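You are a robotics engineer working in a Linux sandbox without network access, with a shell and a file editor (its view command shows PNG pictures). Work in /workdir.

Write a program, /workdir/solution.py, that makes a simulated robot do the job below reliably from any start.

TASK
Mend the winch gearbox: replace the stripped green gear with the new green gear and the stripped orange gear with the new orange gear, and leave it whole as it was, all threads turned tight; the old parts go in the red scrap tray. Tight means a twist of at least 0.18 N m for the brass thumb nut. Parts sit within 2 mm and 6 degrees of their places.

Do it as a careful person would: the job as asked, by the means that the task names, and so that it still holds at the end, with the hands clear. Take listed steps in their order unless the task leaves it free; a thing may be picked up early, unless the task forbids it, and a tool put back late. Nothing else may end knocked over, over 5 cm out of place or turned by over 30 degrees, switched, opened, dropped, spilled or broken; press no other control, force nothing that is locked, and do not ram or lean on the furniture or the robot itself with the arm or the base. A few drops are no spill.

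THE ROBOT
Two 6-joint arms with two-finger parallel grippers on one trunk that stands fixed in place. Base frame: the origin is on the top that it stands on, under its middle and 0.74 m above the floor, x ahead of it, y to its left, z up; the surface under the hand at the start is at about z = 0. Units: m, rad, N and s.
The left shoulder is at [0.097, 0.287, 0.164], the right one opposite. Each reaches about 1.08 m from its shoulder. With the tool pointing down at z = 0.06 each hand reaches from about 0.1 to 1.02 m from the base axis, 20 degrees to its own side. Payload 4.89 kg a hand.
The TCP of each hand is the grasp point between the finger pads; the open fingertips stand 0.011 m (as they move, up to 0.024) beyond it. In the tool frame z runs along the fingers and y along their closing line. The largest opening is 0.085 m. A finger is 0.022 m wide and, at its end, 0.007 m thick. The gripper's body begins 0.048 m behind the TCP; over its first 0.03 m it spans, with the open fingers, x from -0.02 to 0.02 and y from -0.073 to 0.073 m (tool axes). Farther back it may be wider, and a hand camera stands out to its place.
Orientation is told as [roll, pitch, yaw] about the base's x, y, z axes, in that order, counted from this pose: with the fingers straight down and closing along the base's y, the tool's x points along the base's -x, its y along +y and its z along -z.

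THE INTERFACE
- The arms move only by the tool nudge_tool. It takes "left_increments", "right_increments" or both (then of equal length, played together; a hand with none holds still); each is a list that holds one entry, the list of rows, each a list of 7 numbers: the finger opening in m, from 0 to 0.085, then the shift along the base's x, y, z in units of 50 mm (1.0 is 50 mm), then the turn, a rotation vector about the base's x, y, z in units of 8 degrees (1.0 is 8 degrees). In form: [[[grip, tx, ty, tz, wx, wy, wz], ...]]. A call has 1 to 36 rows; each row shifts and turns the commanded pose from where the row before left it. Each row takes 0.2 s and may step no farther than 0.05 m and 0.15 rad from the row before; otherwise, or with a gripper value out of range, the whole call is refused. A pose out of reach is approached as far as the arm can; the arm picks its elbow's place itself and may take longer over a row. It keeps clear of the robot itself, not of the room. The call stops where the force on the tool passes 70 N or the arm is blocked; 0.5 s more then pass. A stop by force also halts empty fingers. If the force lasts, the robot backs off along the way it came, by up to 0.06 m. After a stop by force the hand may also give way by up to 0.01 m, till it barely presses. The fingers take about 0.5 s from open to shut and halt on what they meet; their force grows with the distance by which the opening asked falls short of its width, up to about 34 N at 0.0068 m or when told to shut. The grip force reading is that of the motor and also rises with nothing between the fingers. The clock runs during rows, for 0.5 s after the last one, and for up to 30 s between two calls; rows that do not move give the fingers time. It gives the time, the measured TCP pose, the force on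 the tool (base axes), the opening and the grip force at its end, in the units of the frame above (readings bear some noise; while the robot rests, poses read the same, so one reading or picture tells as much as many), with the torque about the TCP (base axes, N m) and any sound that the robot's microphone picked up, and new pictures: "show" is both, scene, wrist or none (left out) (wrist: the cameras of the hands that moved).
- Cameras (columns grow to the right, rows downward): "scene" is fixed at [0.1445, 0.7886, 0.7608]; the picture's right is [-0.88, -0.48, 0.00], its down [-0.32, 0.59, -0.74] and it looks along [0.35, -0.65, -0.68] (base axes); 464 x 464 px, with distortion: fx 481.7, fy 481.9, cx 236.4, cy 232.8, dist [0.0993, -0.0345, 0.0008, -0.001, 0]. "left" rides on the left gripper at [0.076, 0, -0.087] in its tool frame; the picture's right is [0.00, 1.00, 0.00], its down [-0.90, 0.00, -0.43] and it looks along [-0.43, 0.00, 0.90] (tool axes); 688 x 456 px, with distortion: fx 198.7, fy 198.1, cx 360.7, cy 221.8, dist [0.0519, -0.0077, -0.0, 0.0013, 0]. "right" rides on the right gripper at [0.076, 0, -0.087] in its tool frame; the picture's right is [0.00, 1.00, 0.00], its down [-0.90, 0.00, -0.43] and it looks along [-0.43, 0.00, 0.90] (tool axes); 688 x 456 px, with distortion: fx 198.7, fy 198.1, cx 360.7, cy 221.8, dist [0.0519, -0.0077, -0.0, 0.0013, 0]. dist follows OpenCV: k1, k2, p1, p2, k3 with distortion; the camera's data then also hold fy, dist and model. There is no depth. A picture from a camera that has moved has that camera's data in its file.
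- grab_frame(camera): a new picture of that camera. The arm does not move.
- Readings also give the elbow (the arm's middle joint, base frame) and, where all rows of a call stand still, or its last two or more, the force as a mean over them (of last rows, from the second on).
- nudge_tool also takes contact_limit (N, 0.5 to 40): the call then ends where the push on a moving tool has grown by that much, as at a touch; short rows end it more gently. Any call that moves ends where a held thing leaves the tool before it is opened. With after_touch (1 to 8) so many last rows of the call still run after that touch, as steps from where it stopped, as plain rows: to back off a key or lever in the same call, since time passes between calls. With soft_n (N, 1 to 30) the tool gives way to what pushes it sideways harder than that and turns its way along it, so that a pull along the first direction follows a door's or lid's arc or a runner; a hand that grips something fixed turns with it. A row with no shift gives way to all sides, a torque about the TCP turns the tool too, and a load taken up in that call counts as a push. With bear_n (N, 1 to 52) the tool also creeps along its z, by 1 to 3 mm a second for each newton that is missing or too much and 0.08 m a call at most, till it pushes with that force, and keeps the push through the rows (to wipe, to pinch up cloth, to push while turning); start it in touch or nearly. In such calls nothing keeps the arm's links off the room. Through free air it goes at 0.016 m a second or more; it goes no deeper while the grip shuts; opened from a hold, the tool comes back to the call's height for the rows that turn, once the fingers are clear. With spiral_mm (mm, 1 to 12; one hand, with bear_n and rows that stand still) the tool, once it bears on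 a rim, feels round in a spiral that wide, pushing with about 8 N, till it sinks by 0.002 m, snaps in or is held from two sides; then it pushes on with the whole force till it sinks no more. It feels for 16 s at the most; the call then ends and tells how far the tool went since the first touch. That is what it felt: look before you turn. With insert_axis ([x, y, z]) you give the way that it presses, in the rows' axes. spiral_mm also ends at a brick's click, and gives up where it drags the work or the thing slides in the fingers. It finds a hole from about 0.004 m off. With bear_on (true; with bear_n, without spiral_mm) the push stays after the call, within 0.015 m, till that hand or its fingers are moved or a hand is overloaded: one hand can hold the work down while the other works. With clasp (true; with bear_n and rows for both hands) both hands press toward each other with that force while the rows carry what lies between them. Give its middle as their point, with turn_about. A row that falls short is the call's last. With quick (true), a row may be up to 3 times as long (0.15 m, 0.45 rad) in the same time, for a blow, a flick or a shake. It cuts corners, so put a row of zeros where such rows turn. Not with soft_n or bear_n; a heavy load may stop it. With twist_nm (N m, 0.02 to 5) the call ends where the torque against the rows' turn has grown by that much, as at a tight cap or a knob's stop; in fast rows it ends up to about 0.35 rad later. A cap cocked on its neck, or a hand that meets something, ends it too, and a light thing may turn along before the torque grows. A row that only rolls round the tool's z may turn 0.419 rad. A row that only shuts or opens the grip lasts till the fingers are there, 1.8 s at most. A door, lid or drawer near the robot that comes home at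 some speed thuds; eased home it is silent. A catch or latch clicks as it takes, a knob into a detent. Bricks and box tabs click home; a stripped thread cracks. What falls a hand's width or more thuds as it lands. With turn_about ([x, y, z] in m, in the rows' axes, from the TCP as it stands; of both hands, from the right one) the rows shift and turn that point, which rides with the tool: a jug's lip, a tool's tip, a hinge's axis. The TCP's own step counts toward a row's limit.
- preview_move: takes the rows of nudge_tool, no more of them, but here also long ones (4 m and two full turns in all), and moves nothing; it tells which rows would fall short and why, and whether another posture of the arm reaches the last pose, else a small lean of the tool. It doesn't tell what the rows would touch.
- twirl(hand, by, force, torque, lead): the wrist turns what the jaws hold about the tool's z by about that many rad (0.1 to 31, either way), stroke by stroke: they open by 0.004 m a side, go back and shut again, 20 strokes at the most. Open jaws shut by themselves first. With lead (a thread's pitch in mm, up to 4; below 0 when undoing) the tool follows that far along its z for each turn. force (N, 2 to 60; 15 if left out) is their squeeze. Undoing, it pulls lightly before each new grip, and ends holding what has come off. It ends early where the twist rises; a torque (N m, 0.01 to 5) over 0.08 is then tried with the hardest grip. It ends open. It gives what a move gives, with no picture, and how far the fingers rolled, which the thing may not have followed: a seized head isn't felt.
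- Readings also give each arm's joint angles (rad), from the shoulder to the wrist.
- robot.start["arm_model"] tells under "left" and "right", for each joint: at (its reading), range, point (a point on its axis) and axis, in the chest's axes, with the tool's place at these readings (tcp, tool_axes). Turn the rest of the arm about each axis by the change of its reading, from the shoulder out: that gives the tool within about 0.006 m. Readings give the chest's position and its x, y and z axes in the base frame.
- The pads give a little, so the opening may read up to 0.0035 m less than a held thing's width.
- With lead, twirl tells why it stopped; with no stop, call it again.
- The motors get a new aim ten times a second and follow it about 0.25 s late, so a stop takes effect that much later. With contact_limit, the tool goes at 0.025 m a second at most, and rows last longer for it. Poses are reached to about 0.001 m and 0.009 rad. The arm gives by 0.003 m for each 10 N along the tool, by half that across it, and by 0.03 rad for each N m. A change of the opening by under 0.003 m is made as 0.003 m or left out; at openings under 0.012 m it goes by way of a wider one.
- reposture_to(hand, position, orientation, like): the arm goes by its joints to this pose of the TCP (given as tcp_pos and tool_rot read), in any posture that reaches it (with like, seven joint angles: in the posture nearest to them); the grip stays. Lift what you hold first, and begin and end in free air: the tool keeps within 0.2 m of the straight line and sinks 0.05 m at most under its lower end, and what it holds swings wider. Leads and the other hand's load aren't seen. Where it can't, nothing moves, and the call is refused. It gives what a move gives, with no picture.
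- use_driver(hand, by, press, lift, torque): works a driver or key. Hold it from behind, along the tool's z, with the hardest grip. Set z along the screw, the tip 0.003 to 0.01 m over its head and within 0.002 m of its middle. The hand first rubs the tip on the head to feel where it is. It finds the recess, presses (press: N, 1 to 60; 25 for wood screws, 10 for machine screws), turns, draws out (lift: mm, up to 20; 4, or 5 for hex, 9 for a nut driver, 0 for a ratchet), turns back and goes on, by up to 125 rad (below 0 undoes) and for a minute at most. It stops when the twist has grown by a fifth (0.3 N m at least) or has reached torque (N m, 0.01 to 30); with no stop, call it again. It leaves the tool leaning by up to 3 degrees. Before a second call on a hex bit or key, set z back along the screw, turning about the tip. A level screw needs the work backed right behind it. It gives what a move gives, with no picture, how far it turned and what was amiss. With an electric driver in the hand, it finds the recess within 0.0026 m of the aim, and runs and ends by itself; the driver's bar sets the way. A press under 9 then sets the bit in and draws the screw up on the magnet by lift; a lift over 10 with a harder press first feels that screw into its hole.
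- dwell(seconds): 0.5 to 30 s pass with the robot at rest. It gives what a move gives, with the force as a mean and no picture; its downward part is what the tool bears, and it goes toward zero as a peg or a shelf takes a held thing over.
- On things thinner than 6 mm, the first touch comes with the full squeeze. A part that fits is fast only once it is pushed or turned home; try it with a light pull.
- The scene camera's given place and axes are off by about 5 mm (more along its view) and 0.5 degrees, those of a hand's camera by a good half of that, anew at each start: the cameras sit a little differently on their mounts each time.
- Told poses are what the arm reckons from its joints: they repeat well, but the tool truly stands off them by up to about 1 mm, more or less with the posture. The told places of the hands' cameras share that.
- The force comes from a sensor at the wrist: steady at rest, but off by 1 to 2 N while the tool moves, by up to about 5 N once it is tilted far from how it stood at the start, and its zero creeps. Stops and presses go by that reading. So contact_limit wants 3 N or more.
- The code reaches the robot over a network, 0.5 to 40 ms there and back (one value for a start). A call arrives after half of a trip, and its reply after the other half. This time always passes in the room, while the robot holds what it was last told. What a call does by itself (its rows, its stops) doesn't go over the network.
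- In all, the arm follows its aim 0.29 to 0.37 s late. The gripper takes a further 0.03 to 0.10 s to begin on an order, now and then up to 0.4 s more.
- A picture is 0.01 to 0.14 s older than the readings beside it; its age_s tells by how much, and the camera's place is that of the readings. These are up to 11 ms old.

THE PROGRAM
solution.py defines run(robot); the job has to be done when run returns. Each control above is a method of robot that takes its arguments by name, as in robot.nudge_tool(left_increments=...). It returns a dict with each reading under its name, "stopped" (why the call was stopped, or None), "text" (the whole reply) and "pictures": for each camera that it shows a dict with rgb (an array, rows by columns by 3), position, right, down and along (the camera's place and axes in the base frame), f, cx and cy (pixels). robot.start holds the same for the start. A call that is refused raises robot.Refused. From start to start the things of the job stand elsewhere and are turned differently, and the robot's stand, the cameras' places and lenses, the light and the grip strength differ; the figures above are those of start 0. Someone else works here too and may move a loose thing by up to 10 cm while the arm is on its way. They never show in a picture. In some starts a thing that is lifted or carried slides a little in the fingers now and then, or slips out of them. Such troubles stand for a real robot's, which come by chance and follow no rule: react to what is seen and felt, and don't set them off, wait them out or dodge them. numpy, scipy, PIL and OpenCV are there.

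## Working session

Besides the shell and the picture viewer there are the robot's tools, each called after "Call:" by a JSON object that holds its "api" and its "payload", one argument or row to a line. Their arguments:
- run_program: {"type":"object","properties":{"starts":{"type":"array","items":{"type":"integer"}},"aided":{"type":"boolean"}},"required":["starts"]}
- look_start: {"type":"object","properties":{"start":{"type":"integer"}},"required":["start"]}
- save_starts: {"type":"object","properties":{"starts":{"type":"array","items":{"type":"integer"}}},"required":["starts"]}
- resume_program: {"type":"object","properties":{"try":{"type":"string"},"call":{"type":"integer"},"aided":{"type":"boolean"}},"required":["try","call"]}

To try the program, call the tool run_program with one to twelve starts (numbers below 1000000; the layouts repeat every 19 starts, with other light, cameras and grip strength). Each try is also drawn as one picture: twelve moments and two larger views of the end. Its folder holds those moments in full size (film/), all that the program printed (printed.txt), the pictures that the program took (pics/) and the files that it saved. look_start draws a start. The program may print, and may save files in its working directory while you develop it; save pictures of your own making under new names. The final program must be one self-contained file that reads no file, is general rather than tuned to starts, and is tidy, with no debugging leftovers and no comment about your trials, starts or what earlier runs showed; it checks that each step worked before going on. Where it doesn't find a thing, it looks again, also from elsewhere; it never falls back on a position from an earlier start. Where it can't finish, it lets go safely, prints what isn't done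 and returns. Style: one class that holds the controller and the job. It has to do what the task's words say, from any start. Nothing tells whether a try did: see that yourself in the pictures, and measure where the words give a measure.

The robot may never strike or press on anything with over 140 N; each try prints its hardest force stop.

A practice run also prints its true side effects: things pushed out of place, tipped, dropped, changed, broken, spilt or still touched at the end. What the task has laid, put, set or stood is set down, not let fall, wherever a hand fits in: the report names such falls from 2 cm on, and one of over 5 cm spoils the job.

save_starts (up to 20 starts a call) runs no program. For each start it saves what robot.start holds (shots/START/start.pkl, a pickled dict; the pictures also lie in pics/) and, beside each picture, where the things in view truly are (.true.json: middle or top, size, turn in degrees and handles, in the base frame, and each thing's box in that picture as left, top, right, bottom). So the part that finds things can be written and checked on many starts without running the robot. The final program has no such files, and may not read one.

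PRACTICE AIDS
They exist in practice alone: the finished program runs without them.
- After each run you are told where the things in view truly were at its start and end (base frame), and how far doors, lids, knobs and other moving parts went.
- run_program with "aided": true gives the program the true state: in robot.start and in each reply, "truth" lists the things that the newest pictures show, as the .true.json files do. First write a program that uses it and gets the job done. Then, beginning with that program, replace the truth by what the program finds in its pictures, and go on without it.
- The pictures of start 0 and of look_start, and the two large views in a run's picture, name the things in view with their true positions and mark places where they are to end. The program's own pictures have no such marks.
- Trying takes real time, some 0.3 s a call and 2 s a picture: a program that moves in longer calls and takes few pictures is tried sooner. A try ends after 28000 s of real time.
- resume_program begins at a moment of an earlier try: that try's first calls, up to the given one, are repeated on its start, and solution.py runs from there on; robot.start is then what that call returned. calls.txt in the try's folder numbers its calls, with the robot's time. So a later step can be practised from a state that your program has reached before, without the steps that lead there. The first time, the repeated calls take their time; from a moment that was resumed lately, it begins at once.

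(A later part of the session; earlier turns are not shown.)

```bash
cd /workdir; sed -n 720,1100p dev/main.py
```

```text
        quality, pose = self.fit([view], part.outline, pose, at(0.003, 0.003, 0.003, 0.05), view.hand)
        _, tilted = self.fit([view], part.outline, pose, [0.003, 0.003, 0.003, 0, 0.1, 0.05], view.hand)
        if abs(tilted[4] - pose[4]) > 0.05:
            pose = tilted
        if self.convincing(part, quality):
            part.grasp = pose

    # ---- Handling parts ----

    def holding(self, part, pose, turn=0.0):
        """The hand's pose for a fresh grip on a part that has this pose."""
        return self.unwound(pose_of(frame(pose) @ frame(part.hold + at(spin=turn))))

    def carrying(self, part, pose):
        """The hand's pose that gives the held part this pose; of a round part the spin is taken as the hand's."""
        grasp = part.grasp if part.kind == "bar" else part.grasp * [1, 1, 1, 1, 1, 0]
        return self.unwound(pose_of(frame(pose) @ np.linalg.inv(frame(grasp))))

    def carried(self, part):
        """The held part's pose."""
        return pose_of(frame(self.tool()) @ frame(part.grasp))

    def usual_grips(self, part):
        """The hand's poses on a part that stands more or less upright."""
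        if part.kind == "bar":
            return [self.holding(part, part.pose, turn) for turn in (0, np.pi)]
        turns = np.radians(sorted(range(-165, 181, 15), key=abs))
        return [self.holding(part, np.r_[part.pose[:5], self.seat(part)[5]], turn) for turn in turns]

    def rim_grips(self, wheel):
        """The hand's poses on the rim of an overturned part, first those that can turn it the farthest."""
        rim = wheel.body[np.hypot(*wheel.body.T[:2]) > wheel.half[0] - 0.001]
        middle, floor = apply(frame(wheel.pose), rim.mean(0)), max(apply(frame(wheel.pose), wheel.body)[:, 2].min(), 0)
        leaning = np.arctan2(-wheel.pose[3], wheel.pose[4])
        aside = sorted(range(-90, 90, 15), key=abs) if np.sin(tilt(wheel.pose)) < 0.2 else [0]
        grips = []
        for way, limit, back in ((0, LEANS[1], -LEANS[0]), (np.pi, LEANS[0], LEANS[1])):
            for share in (1.0, 0.7, 0.4, 0.0):
                for turn in np.radians(aside):
                    hand = (frame(at(*middle, leaning + way + turn)) @ frame([0, 0, 0, 0, share * limit, 0])
                            @ frame(at(z=-finger_tip(wheel.width) - 0.006)))
                    hand[2, 3] += max(floor + 0.0015 - apply(hand, hand_body(wheel.width))[:, 2].min(), 0)
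                    grips.append((min(abs(share * limit) + back, tilt(wheel.pose)), -share, self.unwound(pose_of(hand))))
        return [grip for *_, grip in sorted(grips, key=lambda grip: grip[:2], reverse=True)]

    def choose_grip(self, part, grips, opening):
        """The least crowded of the grips that are in reach and have not failed yet, or None."""
        def crowding(grip):
            return sum(self.clearance(grip, opening, margin, without=part) <= 0 for margin in (0.015, 0.005, 0, -0.004))

        for grip in sorted(grips, key=crowding):
            failed = any(distance(grip, other) < 0.005 and angle_between(grip, other) < 0.4 for other in self.failed_grips)
            if not failed and self.clearance(grip, opening, 0, without=part) > -0.04 and self.reachable(grip):
                return grip
        return None

    def go_round(self, part, grip):
        """Lowers the open fingers to either side of the part."""
        if self.move(grip + at(z=0.02), contact_limit=8) or self.touch(grip[2] - self.aim[2]):
            self.failed_grips.append(grip)
            self.move(self.aim + at(z=0.03))
            raise InterruptedError(f"the fingers met something on their way down to {part.name}")

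    def close_on(self, part, grip):
        self.set_grip(0.0)
        if abs(self.read("opening") - part.width) > 0.003:
            self.set_grip(part.width + 0.018)
            self.move(self.aim + at(z=0.03))
            raise InterruptedError(f"the fingers did not get hold of {part.name}")
        hand = np.r_[grip[:2], self.tool()[2], grip[3:]]
        self.held, part.grasp = part, pose_of(np.linalg.inv(frame(hand)) @ frame(part.pose))

    def take(self, part, grip):
        self.go_round(part, grip)
        self.close_on(part, grip)

    def let_go(self):
        part, self.held = self.held, None
        part.pose = self.carried(part) * [1, 1, 1, 0, 0, 1]
        self.set_grip(part.width + 0.018)
        self.move(self.aim + at(z=0.04))

    def pick_up(self, part):
        """Takes a loose part after a close look at it; where it has moved a little, that only corrects its pose."""
        grip = self.choose_grip(part, self.usual_grips(part), part.width + 0.02)
        if grip is None:
            return self.fetch(part)
        self.travel(grip + at(z=0.045), part.width + 0.02)
        expected = part.pose
        if not self.measure(self.look(), part):
            part.pose = None
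            raise InterruptedError(f"{part.name} is no longer where it stood")
        if distance(part.pose, expected) < 0.01:
            turn = grip[5] - (expected if part.kind == "bar" else part.pose)[5]
            self.take(part, self.holding(part, part.pose, turn))
            self.move(self.aim + at(z=0.02), step=0.02)

    def take_by_rim(self, part):
        """Takes an overturned part with the hand leaning the way that the part does."""
        wheel = SimpleNamespace(**{**vars(part), "width": 2 * part.half[0]})
        grip = self.choose_grip(part, self.rim_grips(wheel), wheel.width + 0.02)
        if grip is None:
            return self.fetch(part)
        self.travel(grip + at(z=0.06), wheel.width + 0.02)
        part.pose = None
        self.take(wheel, grip)
        self.move(self.aim + at(z=0.02), step=0.02)

    def turn_up(self, part):
        """Sets a part that is held by its rim down as nearly upright as the hand can lean, and sees how it lies."""
        wheel = self.held
        pitch = np.copysign(tilt(wheel.grasp), wheel.grasp[4])
        lean = frame([0, 0, 0, 0, np.clip(-pitch, *LEANS), 0])
        lean[2, 3] = 0.001 - apply(lean, hand_body(wheel.width, wheel))[:, 2].min()
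        self.put_aside(wheel, lean @ frame(wheel.grasp * [1, 1, 1, 1, 1, 0]), rooms=(0.1, 0.06, 0.025))
        self.move(self.aim + at(z=0.03))
        self.examine(part, wheel.pose)

    def fetch(self, part):
        """Has the right hand lay a part where the left one reaches it."""
        if self.hand == "right":
            raise RuntimeError(f"neither hand can get at {part.name}")
        self.change_to("right")
        self.transfer(part, self.lay_aside)
        self.change_to("left")

    def lift_off(self, part):
        """Draws a part off its pin."""
        if part.kind == "nut":
            self.unscrew(part)
        else:
            self.take(part, self.holding(part, part.pose))
        if self.touch(part.pin_top + 0.004 - self.carried(part)[2], force=10):
            self.touch(part.pose[2] - self.carried(part)[2])
            self.let_go()
            raise InterruptedError(f"{part.name} did not come off")

    def transfer(self, part, put):
        """Takes the part from wherever it is and puts it somewhere, starting anew where that goes wrong."""
        for _ in range(16):
            try:
                if self.held is part:
                    return put(part)
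                if self.held:
                    self.turn_up(part)
                    continue
                if self.on_pin(part):
                    self.measure_on_pin(part)
                if part.pose is None:
                    self.locate(part)
                if self.on_pin(part):
                    self.lift_off(part)
                elif self.overturned(part, part.pose):
                    self.take_by_rim(part)
                else:
                    self.pick_up(part)
            except InterruptedError as trouble:
                print(f"Trying again: {trouble}.")
        raise RuntimeError(f"{part.name} could not be moved")

    def set_down(self, part, pose):
        """Lowers the held part until it touches; lets go and says so if that is at the pose's height."""
        self.travel(self.carrying(part, pose + at(z=0.03)))
        self.touch(-0.04, force=4)
        if self.carried(part)[2] > pose[2] + 0.006:
            self.move(self.aim + at(z=0.03), step=0.02)
            return False
        self.let_go()
        part.pose[2] = pose[2]
        return True

    def free_spots(self, part, lying, room):
        """Poses on the bare table, with some room around, that suit the held part and both arms, the nearest first."""
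        here = self.carried(part)
        places = grid(np.arange(0.15, 0.52, 0.01), np.arange(-0.3, 0.31, 0.01)).reshape(-1, 3)
        for place in sorted(places, key=lambda place: distance(place, here)):
            pose = pose_of(frame(at(*place, self.seat(part)[5])) @ lying)
            grip, points = self.carrying(part, pose), apply(frame(pose), part.body) * [1, 1, 0]
            if (all(distance(grip, foot) > FOOT_ROOM + 0.02 for foot in FEET.values())
                    and all(distance(pose, taken) > 0.05 for taken in self.taken_spots)
                    and not self.ground(points, room).any()
                    and self.clearance(grip, part.width + 0.02, 0.015) > 0
                    and self.shows(self.overview, points[None], "wood").mean() > 0.9
                    and self.reachable(grip)):
                yield pose

    def put_aside(self, part, lying=np.eye(4), rooms=(0.025,)):
        pose = next((pose for room in rooms for pose in self.free_spots(part, lying, room)), None)
        if pose is None:
            raise RuntimeError(f"there is no room to lay {part.name} aside")
        if not self.set_down(part, pose):
            self.taken_spots.append(pose)
            raise InterruptedError(f"something lies where {part.name} was to be laid")

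    def lay_aside(self, part):
        self.inspect(part)
        self.put_aside(part)
        self.measure(self.look(), part)

    def free_slots(self, part):
        """Places in the tray's own frame that are empty and in reach, the nearest to the arm first."""
        x, y = TRAY_HALF - 0.014 - part.half
        slots = grid(np.linspace(-x, x, 9), np.linspace(-y, y, 3), TRAY_FLOOR).reshape(-1, 3)
        for slot in sorted(slots, key=lambda slot: distance(apply(frame(self.tray), slot), FEET[self.hand])):
            pose = at(*apply(frame(self.tray), slot), self.seat(part)[5])
            if all(distance(slot, taken) > 0.058 for taken in self.taken_slots) and self.reachable(self.carrying(part, pose)):
                yield slot, pose

    def scrap(self, part):
        """Sets the held part down in the tray."""
        for _ in range(4):
            slot, pose = next(self.free_slots(part), (None, None))
            if slot is None:
                raise RuntimeError("there is no room within reach in the tray")
            self.travel(self.carrying(part, pose + at(z=0.045)))
            if not self.find_tray(self.look()) and not any(self.find_tray(view) for view in self.look_out()):
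                raise RuntimeError("the tray was not found")
            if distance(apply(frame(self.tray), slot), pose) < 0.02:
                break
        stands = self.set_down(part, at(*apply(frame(self.tray), slot), pose[5]))
        self.taken_slots.append(slot)
        if not stands:
            raise InterruptedError(f"something lies where {part.name} was to go")

    def fit_on(self, part):
        """Puts the held part on its pin, brings it home and checks that it is."""
        start = at(spin=STROKE / 2 * (part.kind == "nut"))
        self.travel(self.carrying(part, self.seat(part, part.pin_top + 0.01) + start))
        self.inspect(part)
        self.move(self.carrying(part, self.seat(part, part.pin_top + 0.004) + start))
        self.slide_down(part, THREAD_TOP if part.kind == "nut" else part.seat[2])
        if part.kind == "nut":
            self.screw_on(part)
        else:
            self.let_go()
        if not self.at_home(part):
            raise InterruptedError(f"{part.name} is not in its place")

    def slide_down(self, part, foot):
        """Feels the held part down its pin to a height, turning a gear until its teeth mesh."""
        way, idle_twist, height = 1, self.read("moment")[2], np.inf
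        for attempt in range(14):
            self.touch(foot - 0.002 - self.carried(part)[2], force=6)
            before, height = height, self.carried(part)[2]
            if height < foot + (0.004 if height > before - 0.0005 else 0.0015):
                return
            if height > part.pin_top - 0.002:
                if attempt >= 2:
                    break
                if part.kind != "bar":
                    self.move(self.aim, self.aim, bear_n=6, spiral_mm=3)
                    continue
            meshing = part.kind == "gear" and height < foot + 0.01
            self.move(self.aim + at(spin=0.04 * way * meshing), self.aim + at(spin=0.04 * way * meshing), bear_n=5)
            if way * (self.read("moment")[2] - idle_twist) < -0.05:
                way = -way
        self.touch(part.pin_top + 0.01 - self.carried(part)[2], force=15)
        raise InterruptedError(f"{part.name} did not go down its pin")

    # ---- Threads ----

    def nut_grip(self, nut, foot, turn):
        return self.holding(nut, self.seat(nut, np.clip(foot, nut.seat[2], THREAD_TOP)), turn)

    def wind(self, nut, start, end):
        """Turns the nut stroke by stroke from one height toward another; downward, only until it resists."""
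        way, loose = np.sign(end - start), nut.width + 0.006
        squeeze = 0.0 if way > 0 else nut.width - 0.005
        idle = self.read("moment")[2]
        for foot in np.arange(start, end, way * STROKE_RISE):
            begin = self.nut_grip(nut, foot, -way * STROKE / 2)
            back = [(self.aim, loose), (np.r_[begin[:5], self.aim[5]], loose), (begin, loose), (begin, squeeze)]
            if self.play(back, turn=0.4) or self.move(self.aim + way * at(z=STROKE_RISE, spin=STROKE), turn=0.4):
                self.set_grip(loose)
                self.move(self.aim + at(z=0.03))
                raise InterruptedError(f"the fingers met something at {nut.name}")
            if way < 0 and self.read("moment")[2] - idle > 0.08:
                break
        self.set_grip(loose)

    def unscrew(self, nut):
        """Winds the nut to the end of its thread and takes hold of it."""
        self.go_round(nut, self.nut_grip(nut, nut.pose[2], 0))
        self.wind(nut, nut.pose[2], THREAD_TOP + 0.0005)
        nut.pose = self.seat(nut, THREAD_TOP)
        grip = self.nut_grip(nut, THREAD_TOP, 0)
        self.move(grip)
        self.close_on(nut, grip)

    def screw_on(self, nut):
        """Starts the held nut on its thread, winds it down and tightens it."""
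        self.move(self.carrying(nut, self.seat(nut, self.carried(nut)[2]) - at(spin=STROKE / 2)), turn=0.18, bear_n=5)
        self.held, nut.pose = None, self.seat(nut, THREAD_TOP)
        self.set_grip(nut.width + 0.006)
        self.wind(nut, THREAD_TOP - STROKE_RISE, nut.seat[2] - 0.001)
        self.move(self.aim + at(z=0.03))
        if not self.at_home(nut):
            raise InterruptedError(f"{nut.name} did not run down its thread")
        self.tighten(nut)

    def tighten(self, nut):
        """Turns the nut on in small steps, with the hardest grip, until the wrist feels enough twist."""
        grip, most = self.nut_grip(nut, nut.seat[2], STROKE / 2), 0.0
        self.move(grip + at(z=0.02))
        for _ in range(4):
            self.move(grip)
            idle = self.read("moment")[2]
            self.set_grip(0.0)
            while most < WANTED_TWIST and self.aim[5] > grip[5] - STROKE:
                self.move(self.aim + at(spin=-0.025))
                most = max(most, self.read("moment")[2] - idle)
            self.set_grip(nut.width + 0.006)
            if most >= ENOUGH_TWIST:
                self.move(self.aim + at(z=0.03))
                return
        raise RuntimeError(f"{nut.name} took a twist of only {most:.2f} N m")

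    # ---- The job ----

    def survey(self):
        """Clears the arms off the work, calibrates the left camera and finds all that the job needs."""
        for hand in SIDES:
            self.take_hand(hand)
            self.move(np.r_[self.aim[:2], LOOKOUTS[0][2:3], self.aim[3:]])
        if self.move(*self.swing()):
            raise RuntimeError("the right arm is blocked")
        self.take_hand("left")
        self.overview = self.first_look()
        self.gearbox = frame(self.calibrate(self.overview, CLOSED_GEARBOX))
        for part in (*self.nuts, self.bar, self.blue, *self.old_gears):
            part.pose = self.seat(part)
        self.find_leaflet(self.overview)
        if not self.find_tray(self.overview) and not any(self.find_tray(view) for view in self.look_out()):
            raise RuntimeError("the tray was not found")
        for gear in self.new_gears:
            gear.pose = next(self.spots(self.overview, gear), None)
            if gear.pose is None and not self.search(gear):
                raise RuntimeError(f"{gear.name} was not found")

    def check(self):
        """Looks the finished work over from above."""
        view = next(self.look_out())
        self.find_tray(view)
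        for gear in self.old_gears:
            if not any(self.in_tray(pose) for pose in self.spots(view, gear)):
                print(f"{gear.name} is not seen in the tray")

    def withdraw(self):
        """Sets down what is still held and lifts the hand clear."""
        try:
            if self.held:
                self.transfer(self.held, self.lay_aside)
            self.move(self.aim + at(z=0.05))
            self.travel(LOOKOUTS[0], WIDE_OPEN)
        except (InterruptedError, RuntimeError, self.robot.Refused) as trouble:
            print(f"The hand could not be taken clear: {trouble}.")

    def steps(self):
        moves = [("take off", part, self.lay_aside) for part in (*self.nuts, self.bar, self.blue)]
        moves += [("scrap", gear, self.scrap) for gear in self.old_gears]
        moves += [("fit", part, self.fit_on) for part in (*self.new_gears, self.blue, self.bar, *self.nuts)]
        return [("find the things", self.survey, ()),
                *((f"{verb} {part.name}", self.transfer, (part, put)) for verb, part, put in moves),
                ("check the work", self.check, ())]

    def run(self):
        steps = self.steps()
        for number, (_, action, arguments) in enumerate(steps):
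            try:
                action(*arguments)
            except (InterruptedError, RuntimeError, self.robot.Refused) as trouble:
                print(f"Stopped: {trouble}. Not done: {', '.join(step[0] for step in steps[number:])}.")
                self.withdraw()
                return
        print("The gearbox is mended.")


def run(robot):
    GearboxMender(robot).run()
```

```bash
cd /workdir; cat dev/build.sh; cat dev/rec.py; cat dev/x_turn.py; cat dev/res.py; cat /tmp/edlib.py; cat dev/ev.sh dev/seg.sh
```

```text
#!/bin/sh
cd /workdir
if [ "$1" = final ]; then cp dev/main.py solution.py; else cat dev/main.py dev/rec.py > solution.py; fi


# ======== DEV RECORDER (not part of the final program) ========
import pickle as _pk, traceback as _tb, time as _time
np.set_printoptions(precision=4, suppress=True, linewidth=250)
_LOG = open('log.txt', 'w')
def _log(*a): _LOG.write(" ".join(map(str, a)) + "\n"); _LOG.flush()
def _p(p): return 'None' if p is None else '[%.1f %.1f %.1f | %.1f %.1f %.1f]' % (*(np.asarray(p[:3]) * 1e3), *np.degrees(p[3:6]))
class _Rob:
    def __init__(s, r): s.r = r; s.start = r.start; s.Refused = r.Refused; s.n = 0; s.truth = {}; s.stops = 0; s.clock = 0
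    def __getattr__(s, name):
        f = getattr(s.r, name)
        def call(**k):
            s.n += 1
            try: r = f(**k)
            except s.Refused as e: _log('REFUSED', name, e, k); raise
            if name == 'preview_move':
                if 'every row is in reach' not in r: _log('  #%d preview NO' % s.n, r['text'][:200].replace('\n', ' '))
                return r
            if name == 'grab_frame':
                s.lastpic = r
                for t in r.get('truth', []):
                    key = t['name']; c = t.get('centre') or t.get('top')
                    if 'maze' in key.lower(): continue
                    val = (c, t.get('yaw'), t.get('tilt'), t.get('foot_top_z'))
                    old = s.truth.setdefault(key, [])
                    if val not in old[-2:] or (val != old[-1] and 'nut' not in key): old.append(val); _log('      T', key, *val)
                return r
            h = 'left' if 'left_increments' in k or k.get('hand') == 'left' else 'right'
            rows = k.get(h + '_increments', [[]])[0]; s.clock = r['clock']
            extra = {a: b for a, b in r.items() if not (a.startswith(('left_', 'right_', 'chest', 'stopped')) or a in ('text', 'clock', 'pictures', 'truth') or 'joints allow' in a)}
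            _log('  #%d t=%.1f' % (s.n, r['clock']), h[0], 'n%d' % len(rows), ' '.join('%s=%s' % (a[:6], b) for a, b in k.items() if 'incre' not in a), _p(np.r_[r[h + '_tcp_pos'], r[h + '_tool_rot']]), 'F', r[h + '_contact_force'], 'Mz', r[h + '_moment'][2], 'op', r[h + '_opening'], r[h + '_grasp_force'], 'STOP ' + r['stopped'][:120] if r['stopped'] else '', extra or '')
            return r
        return call
class _Dev(GearboxMender):
    nv = 0
    def look(s):
        v = super().look(); s.nv += 1
        _log('    VIEW %d' % s.nv)
        _pk.dump(dict(lens=v.lens, hand=v.hand, opening=v.opening, mount=v.eye.mount, white=v.eye.white, truth=s.robot.lastpic.get('truth'), which=s.hand, gearbox=s.gearbox, leaflet=s.leaflet, tray=s.tray, held=s.held and s.held.name, parts={p.name: (p.pose, p.grasp) for p in s.parts}), open('v%03d.pkl' % s.nv, 'wb'))
        return v
    def play(s, w, *a, **k):
        r = super().play(w, *a, **k); m = s.tool() - w[-1][0]
        if not r and 'bear_n' not in k: s.misses.append((s.robot.n, *m, *s.read('contact_force'), s.robot.stops))
        else: s.robot.stops += 1
        return r
    misses = []
    def scan(s, *a, **k):
        t = _time.process_time(); r = super().scan(*a, **k); _log('      scan n%d %.2f' % (len(a[1]), r[0]), _p(r[1]), 'cpu %.1f' % (_time.process_time() - t)); return r
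    def fit(s, *a, **k):
        r = super().fit(*a, **k); _log('      fit n%d %.2f' % (len(a[1]), r[0]), _p(r[1])); return r
    def fit_body(s, *a, **k):
        t = _time.process_time(); r = super().fit_body(*a, **k); _log('      fit_body %.2f' % r[0], _p(r[1]), 'tilt %.0f' % (np.degrees(tilt(r[1])) if r[1] is not None else -1), 'cpu %.1f' % (_time.process_time() - t)); return r
def _wrap(name):
    f = getattr(GearboxMender, name)
    def g(s, *a, **k):
        _log('>', name, *[getattr(x, 'name', getattr(x, '__name__', None)) or (_p(x) if np.shape(x) == (6,) else x if isinstance(x, (str, float)) else '') for x in a], '(call %d)' % s.robot.n)
        try: r = f(s, *a, **k)
        except (InterruptedError, RuntimeError) as e: _log('<!', name, repr(e)); raise
        if name in ('examine', 'inspect', 'measure_on_pin', 'measure'):
            p = [x for x in a if hasattr(x, 'grasp')][0]; _log('<', name, r if isinstance(r, (bool, np.bool_)) else '', _p(p.grasp if name == 'inspect' else p.pose))
        return r
    g.__name__ = name
    setattr(_Dev, name, g)
for _n in 'survey calibrate change_to find_tray locate examine take_by_rim turn_up search measure measure_on_pin inspect close_on let_go pick_up fetch lift_off transfer set_down lay_aside scrap fit_on slide_down unscrew screw_on tighten check withdraw'.split() + globals().get('_MORE', []):
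    if hasattr(GearboxMender, _n): _wrap(_n)
def run(robot):
    r = _Rob(robot)
    try: _Dev(r).run()
    except Exception: _log(_tb.format_exc()); print(_tb.format_exc()[-1500:])
    np.save('misses.npy', np.array(_Dev.misses))
    print('clock', r.clock, 'calls', r.n)

# ======== DEV: tumble parts and recover them ========
def _seed(robot): return int(robot.start['pictures']['left']['rgb'].astype(int).sum())
def _tname(part): return {'nut': 'brass thumb nut', 'bar': 'bearing bar'}.get(part.kind) or ('' if part.sound else 'stripped ') + part.colour + ' gear'
class _Turn(_Dev):
    ROUNDS = {'nut': 2, 'bar': 1, 'gear': 2}
    def tumble(s, part):
        for _ in range(20):
            xy = s.rng.uniform([-0.13, -0.09], [0.13, 0.1]); big = part.kind != 'bar'
            pose = pose_of(s.gearbox @ frame([*xy, 0, 0, s.rng.uniform(-0.6, 0.6) * big, np.pi + s.rng.uniform(-1, 1) * (1 if big else 0.3)]))
            pose[2] = 0.1; pose[2] += max(0.02 - s.clearance(pose, part.width + 0.02, 0.015, part), 0)
            if s.reachable(pose): break
        s.travel(pose); s.held = None; part.pose = None; s.set_grip(part.width + 0.012); s.robot.dwell(seconds=2)
    def state(s, part):
        t = [t for t in s.robot.lastpic.get('truth') or [] if t['name'] == _tname(part)]
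        return ' '.join('%s t%s z%s' % (np.round(apply(np.linalg.inv(s.gearbox), x['centre'])[:2] * 1e3), x['tilt'], x['foot_top_z']) for x in t)
    def run(s):
        s.survey()
        for part in (*s.nuts, s.bar, s.blue, *s.old_gears, *s.new_gears):
            if not part.sound:
                s.transfer(part, s.scrap); continue
            for k in range(s.ROUNDS[part.kind]):
                before, c0, n0 = '?', s.nv, s.robot.n
                try:
                    s.transfer(part, s.tumble)
                    s.move(s.aim + at(z=0.05)); s.travel(LOOKOUTS[0], WIDE_OPEN); s.look(); before = s.state(part); n0, c0 = s.robot.n, s.nv
                    s.transfer(part, s.lay_aside)
                    _log('RESULT ok', part.name, 'view', c0, 'call', n0, '+%d' % (s.robot.n - n0), before, '=>', s.state(part))
                except (RuntimeError, InterruptedError) as e:
                    _log('RESULT FAIL', part.name, 'view', c0, 'call', n0, before, e)
                    if s.held: s.held = None; s.set_grip(WIDE_OPEN)
                    if s.hand == 'right': s.move(s.aim + at(z=0.05)); s.change_to('left')
                    break
def print(*a): _log('PRINT', *a)
def run(robot):
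    r = _Rob(robot); m = _Turn(r); m.rng = np.random.default_rng(_seed(robot))
    try: m.run()
    except Exception: _log(_tb.format_exc()); print(_tb.format_exc()[-1500:])
import sys,glob,re
ok=0
for f in sorted(glob.glob('/workdir/runs/%s_*/log.txt'%sys.argv[1])):
    pr=[]
    for l in open(f):
        if l.startswith('PRINT'): pr.append(re.sub(r' (the|to the|of the) (new |stripped |first |second |bearing |blue ).*','',l[20:].strip())[:34])
        if l.startswith('Traceback'): print(f,'TRACEBACK')
        if l.startswith('RESULT'):
            if 'FAIL' in l or pr: print(f.split('/')[-2][9:],l[7:].split('=>')[0].strip()[:170],{p:pr.count(p) for p in pr})
            else: ok+=1
            pr=[]
print('clean ok',ok)
p='/workdir/dev/main.py'; S=[open(p).read()]
def rep(a,b,n=1):
    assert S[0].count(a)==n,(S[0].count(a),a)
    S[0]=S[0].replace(a,b)
def between(a,b,new):
    s=S[0]; i=s.index(a); j=s.index(b,i); S[0]=s[:i]+new+s[j:]
def save(): open(p,'w').write(S[0]); compile(S[0],p,'exec')
#!/bin/sh
grep -B${3:-12} -A${4:-12} -m${5:-1} "$2" runs/$1/log.txt | cut -c1-${6:-170}
#!/bin/sh
# seg.sh RUN from to [pattern]
awk -v a=$2 -v b=$3 '/^  #[0-9]+ /{n=substr($1,2)+0} n>=a&&n<=b' /workdir/runs/$1/log.txt | grep "${4:-^[<>]\|fit_body\|STOP}" | sed 's/ *STOP stopped in row/ STOP/; s/(left hand): //' | cut -c1-${5:-140} | uniq
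```

```bash
cd /workdir; dev/build.sh; tail -5 solution.py
```

```text
    r = _Rob(robot)
    try: _Dev(r).run()
    except Exception: _log(_tb.format_exc()); print(_tb.format_exc()[-1500:])
    np.save('misses.npy', np.array(_Dev.misses))
    print('clock', r.clock, 'calls', r.n)
```

Call:
{"api": "run_program", "payload": {
  "starts": [133,134,135,136,137,138,139,140,141,142,143,144],
  "aided": true
}}

```text
start 133: the program ran to its end; ended at 927 s after 556 calls; force stops 0; side effects: none; picture: runs/022_start133/film.png
truly, at the start (base frame, m): bearing bar middle [0.33, 0.084, 0.076], turned -90.0 degrees; green gear middle [0.217, 0.138, 0.017], turned -49.0 degrees; orange gear middle [0.426, 0.102, 0.013], turned 177.0 degrees; blue gear middle [0.33, 0.035, 0.057], turned -90.0 degrees; brass thumb nut middle [0.33, 0.174, 0.078], turned -90.0 degrees; brass thumb nut middle [0.33, -0.005, 0.078], turned -90.0 degrees; stripped green gear middle [0.332, 0.108, 0.048], turned -90.0 degrees; stripped orange gear middle [0.332, 0.072, 0.053], turned -90.0 degrees; red scrap tray inside top [0.31, -0.2, 0.004], turned -90.0 degrees; gearbox leaflet middle [0.611, 0.098, 0.133], turned -94.0 degrees; red scrap tray middle [0.31, -0.2, 0.015], turned -90.0 degrees
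truly, at the end (base frame, m): bearing bar middle [0.33, 0.084, 0.076], turned -90.0 degrees; green gear middle [0.33, 0.108, 0.048], turned 30.0 degrees; orange gear middle [0.33, 0.072, 0.053], turned 165.0 degrees; blue gear middle [0.33, 0.036, 0.057], turned -84.0 degrees; brass thumb nut middle [0.33, 0.174, 0.078], turned 122.0 degrees; brass thumb nut middle [0.33, -0.005, 0.078], turned 119.0 degrees; stripped green gear middle [0.333, -0.2, 0.021], turned -90.0 degrees; stripped orange gear middle [0.29, -0.157, 0.017], turned -90.0 degrees; red scrap tray inside top [0.31, -0.2, 0.004], turned -90.0 degrees; gearbox leaflet middle [0.611, 0.098, 0.133], turned -94.0 degrees
Trying again: the new green gear slipped out of the fingers.
Trying again: the fingers did not get hold of the new orange gear.
Trying again: the new orange gear is no longer where it stood.
The gearbox is mended.
clock 926.6 calls 556

start 134: the program ran to its end; ended at 868 s after 479 calls; force stops 0; side effects: none; picture: runs/022_start134/film.png
truly, at the start (base frame, m): bearing bar middle [0.33, 0.034, 0.076], turned -90.0 degrees; green gear middle [0.46, 0.278, 0.017], turned -10.0 degrees; orange gear middle [0.298, 0.226, 0.013], turned -39.0 degrees; blue gear middle [0.33, -0.015, 0.057], turned -90.0 degrees; brass thumb nut middle [0.33, 0.124, 0.078], turned -90.0 degrees; brass thumb nut middle [0.33, -0.055, 0.078], turned -90.0 degrees; stripped green gear middle [0.332, 0.058, 0.048], turned -90.0 degrees; stripped orange gear middle [0.332, 0.022, 0.053], turned -90.0 degrees; red scrap tray inside top [0.31, -0.25, 0.004], turned -90.0 degrees; gearbox leaflet middle [0.575, -0.082, 0.133], turned -105.0 degrees; red scrap tray middle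 [0.31, -0.25, 0.015], turned -90.0 degrees
truly, at the end (base frame, m): bearing bar middle [0.331, 0.034, 0.076], turned -90.0 degrees; green gear middle [0.33, 0.058, 0.048], turned -1.0 degrees; orange gear middle [0.33, 0.022, 0.053], turned -43.0 degrees; blue gear middle [0.33, -0.014, 0.057], turned -85.0 degrees; brass thumb nut middle [0.33, 0.124, 0.078], turned 124.0 degrees; brass thumb nut middle [0.33, -0.055, 0.078], turned 114.0 degrees; stripped green gear middle [0.336, -0.25, 0.021], turned -90.0 degrees; stripped orange gear middle [0.291, -0.206, 0.017], turned -90.0 degrees; red scrap tray inside top [0.31, -0.25, 0.004], turned -90.0 degrees; gearbox leaflet middle [0.575, -0.082, 0.133], turned -105.0 degrees
The gearbox is mended.
clock 867.9 calls 479

start 135: the program ran to its end; ended at 857 s after 487 calls; force stops 0; side effects: none; picture: runs/022_start135/film.png
truly, at the start (base frame, m): bearing bar middle [0.28, -0.065, 0.076], turned -90.0 degrees; green gear middle [0.114, 0.109, 0.017], turned -139.0 degrees; orange gear middle [0.309, 0.168, 0.013], turned -45.0 degrees; blue gear middle [0.28, -0.114, 0.057], turned -90.0 degrees; brass thumb nut middle [0.28, 0.024, 0.078], turned -90.0 degrees; brass thumb nut middle [0.28, -0.155, 0.078], turned -90.0 degrees; stripped green gear middle [0.282, -0.042, 0.048], turned -90.0 degrees; stripped orange gear middle [0.282, -0.078, 0.053], turned -90.0 degrees; red scrap tray inside top [0.26, -0.35, 0.004], turned -90.0 degrees; gearbox leaflet middle [0.542, -0.154, 0.133], turned -99.0 degrees; red scrap tray middle [0.26, -0.35, 0.015], turned -90.0 degrees
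truly, at the end (base frame, m): bearing bar middle [0.279, -0.066, 0.076], turned -90.0 degrees; green gear middle [0.28, -0.041, 0.048], turned -106.0 degrees; orange gear middle [0.28, -0.078, 0.053], turned -36.0 degrees; blue gear middle [0.28, -0.114, 0.057], turned -90.0 degrees; brass thumb nut middle [0.28, 0.024, 0.078], turned 121.0 degrees; brass thumb nut middle [0.28, -0.155, 0.078], turned 118.0 degrees; stripped green gear middle [0.285, -0.35, 0.021], turned -90.0 degrees; stripped orange gear middle [0.24, -0.307, 0.017], turned -90.0 degrees; red scrap tray inside top [0.26, -0.35, 0.004], turned -90.0 degrees; gearbox leaflet middle [0.542, -0.154, 0.133], turned -99.0 degrees
The gearbox is mended.
clock 857.1 calls 487

start 136: the program ran to its end; ended at 972 s after 530 calls; force stops 0; side effects: none; picture: runs/022_start136/film.png
truly, at the start (base frame, m): bearing bar middle [0.28, -0.065, 0.076], turned -90.0 degrees; orange gear middle [0.145, 0.278, 0.013], turned 69.0 degrees; blue gear middle [0.28, -0.114, 0.057], turned -90.0 degrees; brass thumb nut middle [0.28, 0.024, 0.078], turned -90.0 degrees; brass thumb nut middle [0.28, -0.155, 0.078], turned -90.0 degrees; stripped green gear middle [0.282, -0.042, 0.048], turned -90.0 degrees; stripped orange gear middle [0.282, -0.078, 0.053], turned -90.0 degrees; red scrap tray inside top [0.26, -0.35, 0.004], turned -90.0 degrees; gearbox leaflet middle [0.456, -0.085, 0.133], turned -91.0 degrees
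truly, at the end (base frame, m): bearing bar middle [0.28, -0.066, 0.076], turned -90.0 degrees; green gear middle [0.28, -0.042, 0.048], turned -179.0 degrees; orange gear middle [0.28, -0.078, 0.053], turned -136.0 degrees; blue gear middle [0.28, -0.114, 0.057], turned -83.0 degrees; brass thumb nut middle [0.28, 0.024, 0.078], turned 126.0 degrees; brass thumb nut middle [0.28, -0.155, 0.078], turned 118.0 degrees; stripped green gear middle [0.285, -0.35, 0.021], turned -90.0 degrees; stripped orange gear middle [0.241, -0.305, 0.017], turned -90.0 degrees; red scrap tray inside top [0.26, -0.35, 0.004], turned -90.0 degrees; gearbox leaflet middle [0.456, -0.085, 0.133], turned -91.0 degrees
The gearbox is mended.
clock 972.4 calls 530

start 137: the program ran to its end; ended at 961 s after 520 calls; force stops 0; side effects: none; picture: runs/022_start137/film.png
truly, at the start (base frame, m): bearing bar middle [0.28, 0.035, 0.076], turned -90.0 degrees; green gear middle [0.116, 0.068, 0.017], turned -127.0 degrees; orange gear middle [0.369, 0.349, 0.013], turned -59.0 degrees; blue gear middle [0.28, -0.014, 0.057], turned -90.0 degrees; brass thumb nut middle [0.28, 0.124, 0.078], turned -90.0 degrees; brass thumb nut middle [0.28, -0.055, 0.078], turned -90.0 degrees; stripped green gear middle [0.282, 0.058, 0.048], turned -90.0 degrees; stripped orange gear middle [0.282, 0.022, 0.053], turned -90.0 degrees; red scrap tray inside top [0.26, -0.25, 0.004], turned -90.0 degrees; gearbox leaflet middle [0.479, 0.025, 0.133], turned -78.0 degrees; red scrap tray middle [0.26, -0.25, 0.015], turned -90.0 degrees
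truly, at the end (base frame, m): bearing bar middle [0.28, 0.034, 0.076], turned -90.0 degrees; green gear middle [0.28, 0.059, 0.048], turned -60.0 degrees; orange gear middle [0.28, 0.022, 0.053], turned -43.0 degrees; blue gear middle [0.28, -0.015, 0.057], turned -85.0 degrees; brass thumb nut middle [0.28, 0.124, 0.078], turned 103.0 degrees; brass thumb nut middle [0.28, -0.055, 0.078], turned 116.0 degrees; stripped green gear middle [0.285, -0.249, 0.021], turned -90.0 degrees; stripped orange gear middle [0.24, -0.206, 0.017], turned -90.0 degrees; red scrap tray inside top [0.26, -0.25, 0.004], turned -90.0 degrees; gearbox leaflet middle [0.479, 0.025, 0.133], turned -78.0 degrees
Trying again: the first nut slipped out of the fingers.
The gearbox is mended.
clock 960.8 calls 520

start 138: the program ran to its end; ended at 847 s after 476 calls; force stops 0; side effects: none; picture: runs/022_start138/film.png
truly, at the start (base frame, m): bearing bar middle [0.33, -0.016, 0.076], turned -90.0 degrees; green gear middle [0.443, 0.024, 0.017], turned 53.0 degrees; orange gear middle [0.374, 0.192, 0.013], turned 92.0 degrees; blue gear middle [0.33, -0.065, 0.057], turned -90.0 degrees; brass thumb nut middle [0.33, 0.074, 0.078], turned -90.0 degrees; brass thumb nut middle [0.33, -0.105, 0.078], turned -90.0 degrees; stripped green gear middle [0.332, 0.008, 0.048], turned -90.0 degrees; stripped orange gear middle [0.332, -0.028, 0.053], turned -90.0 degrees; red scrap tray inside top [0.31, -0.3, 0.004], turned -90.0 degrees; gearbox leaflet middle [0.603, 0.027, 0.133], turned -87.0 degrees; red scrap tray middle [0.31, -0.3, 0.015], turned -90.0 degrees
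truly, at the end (base frame, m): bearing bar middle [0.33, -0.016, 0.076], turned -90.0 degrees; green gear middle [0.33, 0.008, 0.048], turned 48.0 degrees; orange gear middle [0.33, -0.028, 0.053], turned 93.0 degrees; blue gear middle [0.33, -0.065, 0.057], turned -90.0 degrees; brass thumb nut middle [0.33, 0.074, 0.078], turned 124.0 degrees; brass thumb nut middle [0.33, -0.105, 0.078], turned 124.0 degrees; stripped green gear middle [0.335, -0.3, 0.021], turned -90.0 degrees; stripped orange gear middle [0.291, -0.256, 0.017], turned -90.0 degrees; red scrap tray inside top [0.31, -0.3, 0.004], turned -90.0 degrees; gearbox leaflet middle [0.603, 0.027, 0.133], turned -87.0 degrees
The gearbox is mended.
clock 847.0 calls 476

start 139: the program ran to its end; ended at 986 s after 551 calls; force stops 0; side effects: none; picture: runs/022_start139/film.png
truly, at the start (base frame, m): bearing bar middle [0.33, 0.034, 0.076], turned -90.0 degrees; green gear middle [0.223, 0.291, 0.017], turned -71.0 degrees; orange gear middle [0.367, 0.198, 0.013], turned 150.0 degrees; blue gear middle [0.33, -0.015, 0.057], turned -90.0 degrees; brass thumb nut middle [0.33, 0.124, 0.078], turned -90.0 degrees; brass thumb nut middle [0.33, -0.055, 0.078], turned -90.0 degrees; stripped green gear middle [0.332, 0.058, 0.048], turned -90.0 degrees; stripped orange gear middle [0.332, 0.022, 0.053], turned -90.0 degrees; gearbox leaflet middle [0.586, -0.004, 0.133], turned -86.0 degrees; red scrap tray middle [0.31, -0.25, 0.015], turned -90.0 degrees
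truly, at the end (base frame, m): bearing bar middle [0.33, 0.034, 0.076], turned -90.0 degrees; green gear middle [0.331, 0.058, 0.048], turned -72.0 degrees; orange gear middle [0.33, 0.022, 0.053], turned 154.0 degrees; blue gear middle [0.33, -0.015, 0.057], turned -90.0 degrees; brass thumb nut middle [0.33, 0.124, 0.078], turned 119.0 degrees; brass thumb nut middle [0.33, -0.055, 0.078], turned 135.0 degrees; stripped green gear middle [0.336, -0.249, 0.021], turned -90.0 degrees; stripped orange gear middle [0.291, -0.207, 0.017], turned -89.0 degrees; red scrap tray inside top [0.31, -0.25, 0.004], turned -90.0 degrees; gearbox leaflet middle [0.586, -0.004, 0.133], turned -86.0 degrees
Trying again: the bearing bar is no longer where it stood.
The gearbox is mended.
clock 985.5 calls 551

start 140: the program ran to its end; ended at 868 s after 475 calls; force stops 0; side effects: none; picture: runs/022_start140/film.png
truly, at the start (base frame, m): bearing bar middle [0.28, 0.034, 0.076], turned -90.0 degrees; green gear middle [0.294, 0.224, 0.017], turned 175.0 degrees; orange gear middle [0.486, 0.289, 0.013], turned 23.0 degrees; blue gear middle [0.28, -0.015, 0.057], turned -90.0 degrees; brass thumb nut middle [0.28, 0.124, 0.078], turned -90.0 degrees; brass thumb nut middle [0.28, -0.055, 0.078], turned -90.0 degrees; stripped green gear middle [0.282, 0.058, 0.048], turned -90.0 degrees; stripped orange gear middle [0.282, 0.022, 0.053], turned -90.0 degrees; red scrap tray inside top [0.26, -0.25, 0.004], turned -90.0 degrees; gearbox leaflet middle [0.51, -0.038, 0.133], turned -86.0 degrees; red scrap tray middle [0.26, -0.25, 0.015], turned -90.0 degrees
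truly, at the end (base frame, m): bearing bar middle [0.28, 0.034, 0.076], turned -90.0 degrees; green gear middle [0.28, 0.058, 0.048], turned 179.0 degrees; orange gear middle [0.28, 0.022, 0.053], turned 27.0 degrees; blue gear middle [0.28, -0.015, 0.057], turned -90.0 degrees; brass thumb nut middle [0.28, 0.124, 0.078], turned 114.0 degrees; brass thumb nut middle [0.28, -0.055, 0.078], turned 125.0 degrees; stripped green gear middle [0.286, -0.25, 0.021], turned -90.0 degrees; stripped orange gear middle [0.241, -0.206, 0.017], turned -91.0 degrees; red scrap tray inside top [0.26, -0.25, 0.004], turned -90.0 degrees; gearbox leaflet middle [0.51, -0.038, 0.133], turned -86.0 degrees
The gearbox is mended.
clock 867.9 calls 475

start 141: the program ran to its end; ended at 895 s after 506 calls; force stops 0; side effects: none; picture: runs/022_start141/film.png
truly, at the start (base frame, m): bearing bar middle [0.33, 0.084, 0.076], turned -90.0 degrees; green gear middle [0.431, 0.147, 0.017], turned 80.0 degrees; orange gear middle [0.157, 0.048, 0.013], turned 43.0 degrees; blue gear middle [0.33, 0.035, 0.057], turned -90.0 degrees; brass thumb nut middle [0.33, 0.174, 0.078], turned -90.0 degrees; brass thumb nut middle [0.33, -0.005, 0.078], turned -90.0 degrees; stripped green gear middle [0.332, 0.108, 0.048], turned -90.0 degrees; stripped orange gear middle [0.332, 0.072, 0.053], turned -90.0 degrees; red scrap tray inside top [0.31, -0.2, 0.004], turned -90.0 degrees; gearbox leaflet middle [0.596, 0.187, 0.133], turned -93.0 degrees; red scrap tray middle [0.31, -0.2, 0.015], turned -90.0 degrees
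truly, at the end (base frame, m): bearing bar middle [0.33, 0.084, 0.076], turned -90.0 degrees; green gear middle [0.33, 0.108, 0.048], turned 90.0 degrees; orange gear middle [0.33, 0.072, 0.053], turned 46.0 degrees; blue gear middle [0.33, 0.036, 0.057], turned -86.0 degrees; brass thumb nut middle [0.33, 0.174, 0.078], turned 126.0 degrees; brass thumb nut middle [0.33, -0.005, 0.078], turned 125.0 degrees; stripped green gear middle [0.335, -0.199, 0.021], turned -90.0 degrees; stripped orange gear middle [0.291, -0.156, 0.017], turned -90.0 degrees; red scrap tray inside top [0.31, -0.2, 0.004], turned -90.0 degrees
The gearbox is mended.
clock 895.4 calls 506

start 142: the program ran to its end; ended at 918 s after 509 calls; force stops 0; side effects: none; picture: runs/022_start142/film.png
truly, at the start (base frame, m): bearing bar middle [0.28, -0.066, 0.076], turned -90.0 degrees; green gear middle [0.365, -0.115, 0.017], turned 47.0 degrees; orange gear middle [0.332, 0.192, 0.013], turned -130.0 degrees; blue gear middle [0.28, -0.115, 0.057], turned -90.0 degrees; brass thumb nut middle [0.28, 0.024, 0.078], turned -90.0 degrees; brass thumb nut middle [0.28, -0.155, 0.078], turned -90.0 degrees; stripped green gear middle [0.282, -0.042, 0.048], turned -90.0 degrees; stripped orange gear middle [0.282, -0.078, 0.053], turned -90.0 degrees; red scrap tray inside top [0.26, -0.35, 0.004], turned -90.0 degrees; gearbox leaflet middle [0.556, -0.01, 0.133], turned -88.0 degrees
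truly, at the end (base frame, m): bearing bar middle [0.28, -0.066, 0.076], turned -90.0 degrees; green gear middle [0.28, -0.042, 0.048], turned 48.0 degrees; orange gear middle [0.28, -0.078, 0.053], turned -129.0 degrees; blue gear middle [0.28, -0.114, 0.057], turned -88.0 degrees; brass thumb nut middle [0.28, 0.024, 0.078], turned 127.0 degrees; brass thumb nut middle [0.28, -0.155, 0.078], turned 124.0 degrees; stripped green gear middle [0.286, -0.349, 0.021], turned -90.0 degrees; stripped orange gear middle [0.24, -0.306, 0.017], turned -90.0 degrees; red scrap tray inside top [0.26, -0.35, 0.004], turned -90.0 degrees; gearbox leaflet middle [0.556, -0.01, 0.133], turned -88.0 degrees
Trying again: the bearing bar is no longer where it stood.
The gearbox is mended.
clock 918.4 calls 509

start 143: the program ran to its end; ended at 849 s after 480 calls; force stops 0; side effects: none; picture: runs/022_start143/film.png
truly, at the start (base frame, m): bearing bar middle [0.28, -0.115, 0.076], turned -90.0 degrees; green gear middle [0.135, -0.065, 0.017], turned 67.0 degrees; orange gear middle [0.377, -0.145, 0.013], turned 45.0 degrees; blue gear middle [0.28, -0.164, 0.057], turned -90.0 degrees; brass thumb nut middle [0.28, -0.026, 0.078], turned -90.0 degrees; brass thumb nut middle [0.28, -0.205, 0.078], turned -90.0 degrees; stripped green gear middle [0.282, -0.092, 0.048], turned -90.0 degrees; stripped orange gear middle [0.282, -0.128, 0.053], turned -90.0 degrees; red scrap tray inside top [0.26, -0.4, 0.004], turned -90.0 degrees; gearbox leaflet middle [0.561, -0.133, 0.133], turned -91.0 degrees; maze wall middle [0.432, -0.791, 0.018], turned -90.0 degrees; maze wall middle [0.386, -0.791, 0.018], turned -90.0 degrees; maze wall middle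 [0.34, -0.791, 0.018], turned -90.0 degrees; red scrap tray middle [0.26, -0.4, 0.015], turned -90.0 degrees; maze wall middle [0.294, -0.791, 0.018], turned -90.0 degrees; maze wall middle [0.248, -0.791, 0.018], turned -90.0 degrees
truly, at the end (base frame, m): bearing bar middle [0.28, -0.116, 0.076], turned -90.0 degrees; green gear middle [0.28, -0.091, 0.048], turned 136.0 degrees; orange gear middle [0.28, -0.128, 0.053], turned 54.0 degrees; blue gear middle [0.28, -0.165, 0.057], turned -90.0 degrees; brass thumb nut middle [0.28, -0.026, 0.078], turned 127.0 degrees; brass thumb nut middle [0.28, -0.205, 0.078], turned 132.0 degrees; stripped green gear middle [0.285, -0.399, 0.021], turned -90.0 degrees; stripped orange gear middle [0.241, -0.357, 0.017], turned -90.0 degrees; red scrap tray inside top [0.26, -0.4, 0.004], turned -90.0 degrees; gearbox leaflet middle [0.561, -0.133, 0.133], turned -91.0 degrees
The gearbox is mended.
clock 849.1 calls 480

start 144: the program ran to its end; ended at 842 s after 485 calls; force stops 0; side effects: none; picture: runs/022_start144/film.png
truly, at the start (base frame, m): bearing bar middle [0.33, -0.016, 0.076], turned -90.0 degrees; orange gear middle [0.383, 0.286, 0.013], turned 3.0 degrees; blue gear middle [0.33, -0.065, 0.057], turned -90.0 degrees; brass thumb nut middle [0.33, 0.074, 0.078], turned -90.0 degrees; brass thumb nut middle [0.33, -0.105, 0.078], turned -90.0 degrees; stripped green gear middle [0.332, 0.008, 0.048], turned -90.0 degrees; stripped orange gear middle [0.332, -0.028, 0.053], turned -90.0 degrees; red scrap tray inside top [0.31, -0.3, 0.004], turned -90.0 degrees; gearbox leaflet middle [0.575, 0.085, 0.133], turned -85.0 degrees; red scrap tray middle [0.31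, -0.3, 0.015], turned -90.0 degrees
truly, at the end (base frame, m): bearing bar middle [0.33, -0.016, 0.076], turned -90.0 degrees; green gear middle [0.33, 0.008, 0.048], turned -133.0 degrees; orange gear middle [0.33, -0.029, 0.053], turned 3.0 degrees; blue gear middle [0.33, -0.065, 0.057], turned -90.0 degrees; brass thumb nut middle [0.33, 0.074, 0.078], turned 121.0 degrees; brass thumb nut middle [0.33, -0.105, 0.078], turned 125.0 degrees; stripped green gear middle [0.335, -0.3, 0.021], turned -90.0 degrees; stripped orange gear middle [0.291, -0.256, 0.017], turned -90.0 degrees; red scrap tray inside top [0.31, -0.3, 0.004], turned -90.0 degrees; gearbox leaflet middle [0.575, 0.085, 0.133], turned -85.0 degrees
The gearbox is mended.
clock 842.2 calls 485
```

```bash
cd /workdir; cp dev/main.py dev/main_v3.py; python3 dev/res.py 021 | cut -c1-260
```

```text
127 FAIL the second nut view 31 call 281 [-155.  100.] t0 z[0.0, 0.015] [ -6. -88.] t180 z[0.0, 0.015] the second nut could not be moved {}
127 FAIL the bearing bar view 63 call 513 [76. 33.] t0 z[0.03, 0.05] neither hand can get at the bearing bar {}
127 FAIL the blue gear view 97 call 649  there is no room to lay the blue gear aside {}
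128 ok the first nut view 8 call 94 +155 [ 57. 132.] t180 z[0.0, 0.015] [-89.  -0.] t0 z[0.071, 0.086] {'the first nut slipped out of the f': 1}
128 FAIL the first nut view 33 call 265 [ 163. -172.] t90 z[-0.003, 0.029] [-89.  -0.] t0 z[0.071, 0.086] neither hand can get at the first nut {'the fingers met something on their': 5}
128 ok the second nut view 87 call 603 +213 [ 163. -172.] t90 z[-0.003, 0.029] [  5. -57.] t180 z[0.0, 0.015] {'the second nut slipped out of the ': 2}
128 FAIL the bearing bar view 122 call 831 [ -8. -54.] t23 z[0.0, 0.03] neither hand can get at the bearing bar {}
128 ok the blue gear view 147 call 940 +40 [124. -68.] t0 z[0.0, 0.016] {'the blue gear slipped out of the f': 1}
128 FAIL the blue gear view 158 call 996 [-51. -40.] t177 z[0.009, 0.029] the blue gear could not be moved {'the fingers did not get hold': 16}
128 FAIL the new green gear view 193 call 1243 [213. 640.] t0 z[-0.74, -0.706] neither hand can get at the new green gear {'the new green gear slipped out of ': 1}
128 ok the new orange gear view 216 call 1341 +75 [22. 34.] t25 z[0.009, 0.055] {'the new orange gear slipped out of': 2}
129 FAIL the first nut view 8 call 94 [ -60. -128.] t90 z[-0.001, 0.027] [-90.   0.] t0 z[0.071, 0.086] neither hand can get at the first nut {'the fingers met something on their': 7, 'the fingers did not get hold': 1}
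129 FAIL the second nut view 52 call 379 [ -63. -131.] t90 z[-0.001, 0.027] [459. 409.] t90 z[-0.743, -0.71] neither hand can get at the second nut {}
129 FAIL the bearing bar view 68 call 445 [168.  73.] t20 z[0.0, 0.029] neither hand can get at the bearing bar {}
129 FAIL the blue gear view 100 call 591 [-25. -70.] t180 z[0.0, 0.016] the blue gear could not be moved {'the fingers did not get hold': 15}
130 ok the blue gear view 82 call 590 +72 [161. -35.] t0 z[0.0, 0.016] {'the fingers did not get hold': 1, 'the blue gear is no longer where i': 1}
131 FAIL the first nut view 8 call 94 [957. 198.] t90 z[-0.743, -0.711] [-89.  -0.] t0 z[0.071, 0.086] neither hand can get at the first nut {}
131 FAIL the second nut view 30 call 236 [957. 198.] t90 z[-0.743, -0.711] [762.   6.] t90 z[-0.74, -0.714] neither hand can get at the second nut {}
132 ok the first nut view 30 call 247 +161 [68. 49.] t172 z[0.026, 0.046] [-89.   0.] t0 z[0.071, 0.086] {'the fingers met something on their': 2}
132 ok the second nut view 69 call 533 +124 [205.   0.] t0 z[0.0, 0.015] [-165.   35.] t37 z[-0.004, 0.023] {'the fingers met something on their': 2}
132 FAIL the bearing bar view 95 call 672 [106. 101.] t121 z[-0.008, 0.028] neither hand can get at the bearing bar {}
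132 ok the new green gear view 164 call 1001 +80 [143. -48.] t125 z[-0.02, 0.051] {'something lies where': 1}
clean ok 37
```

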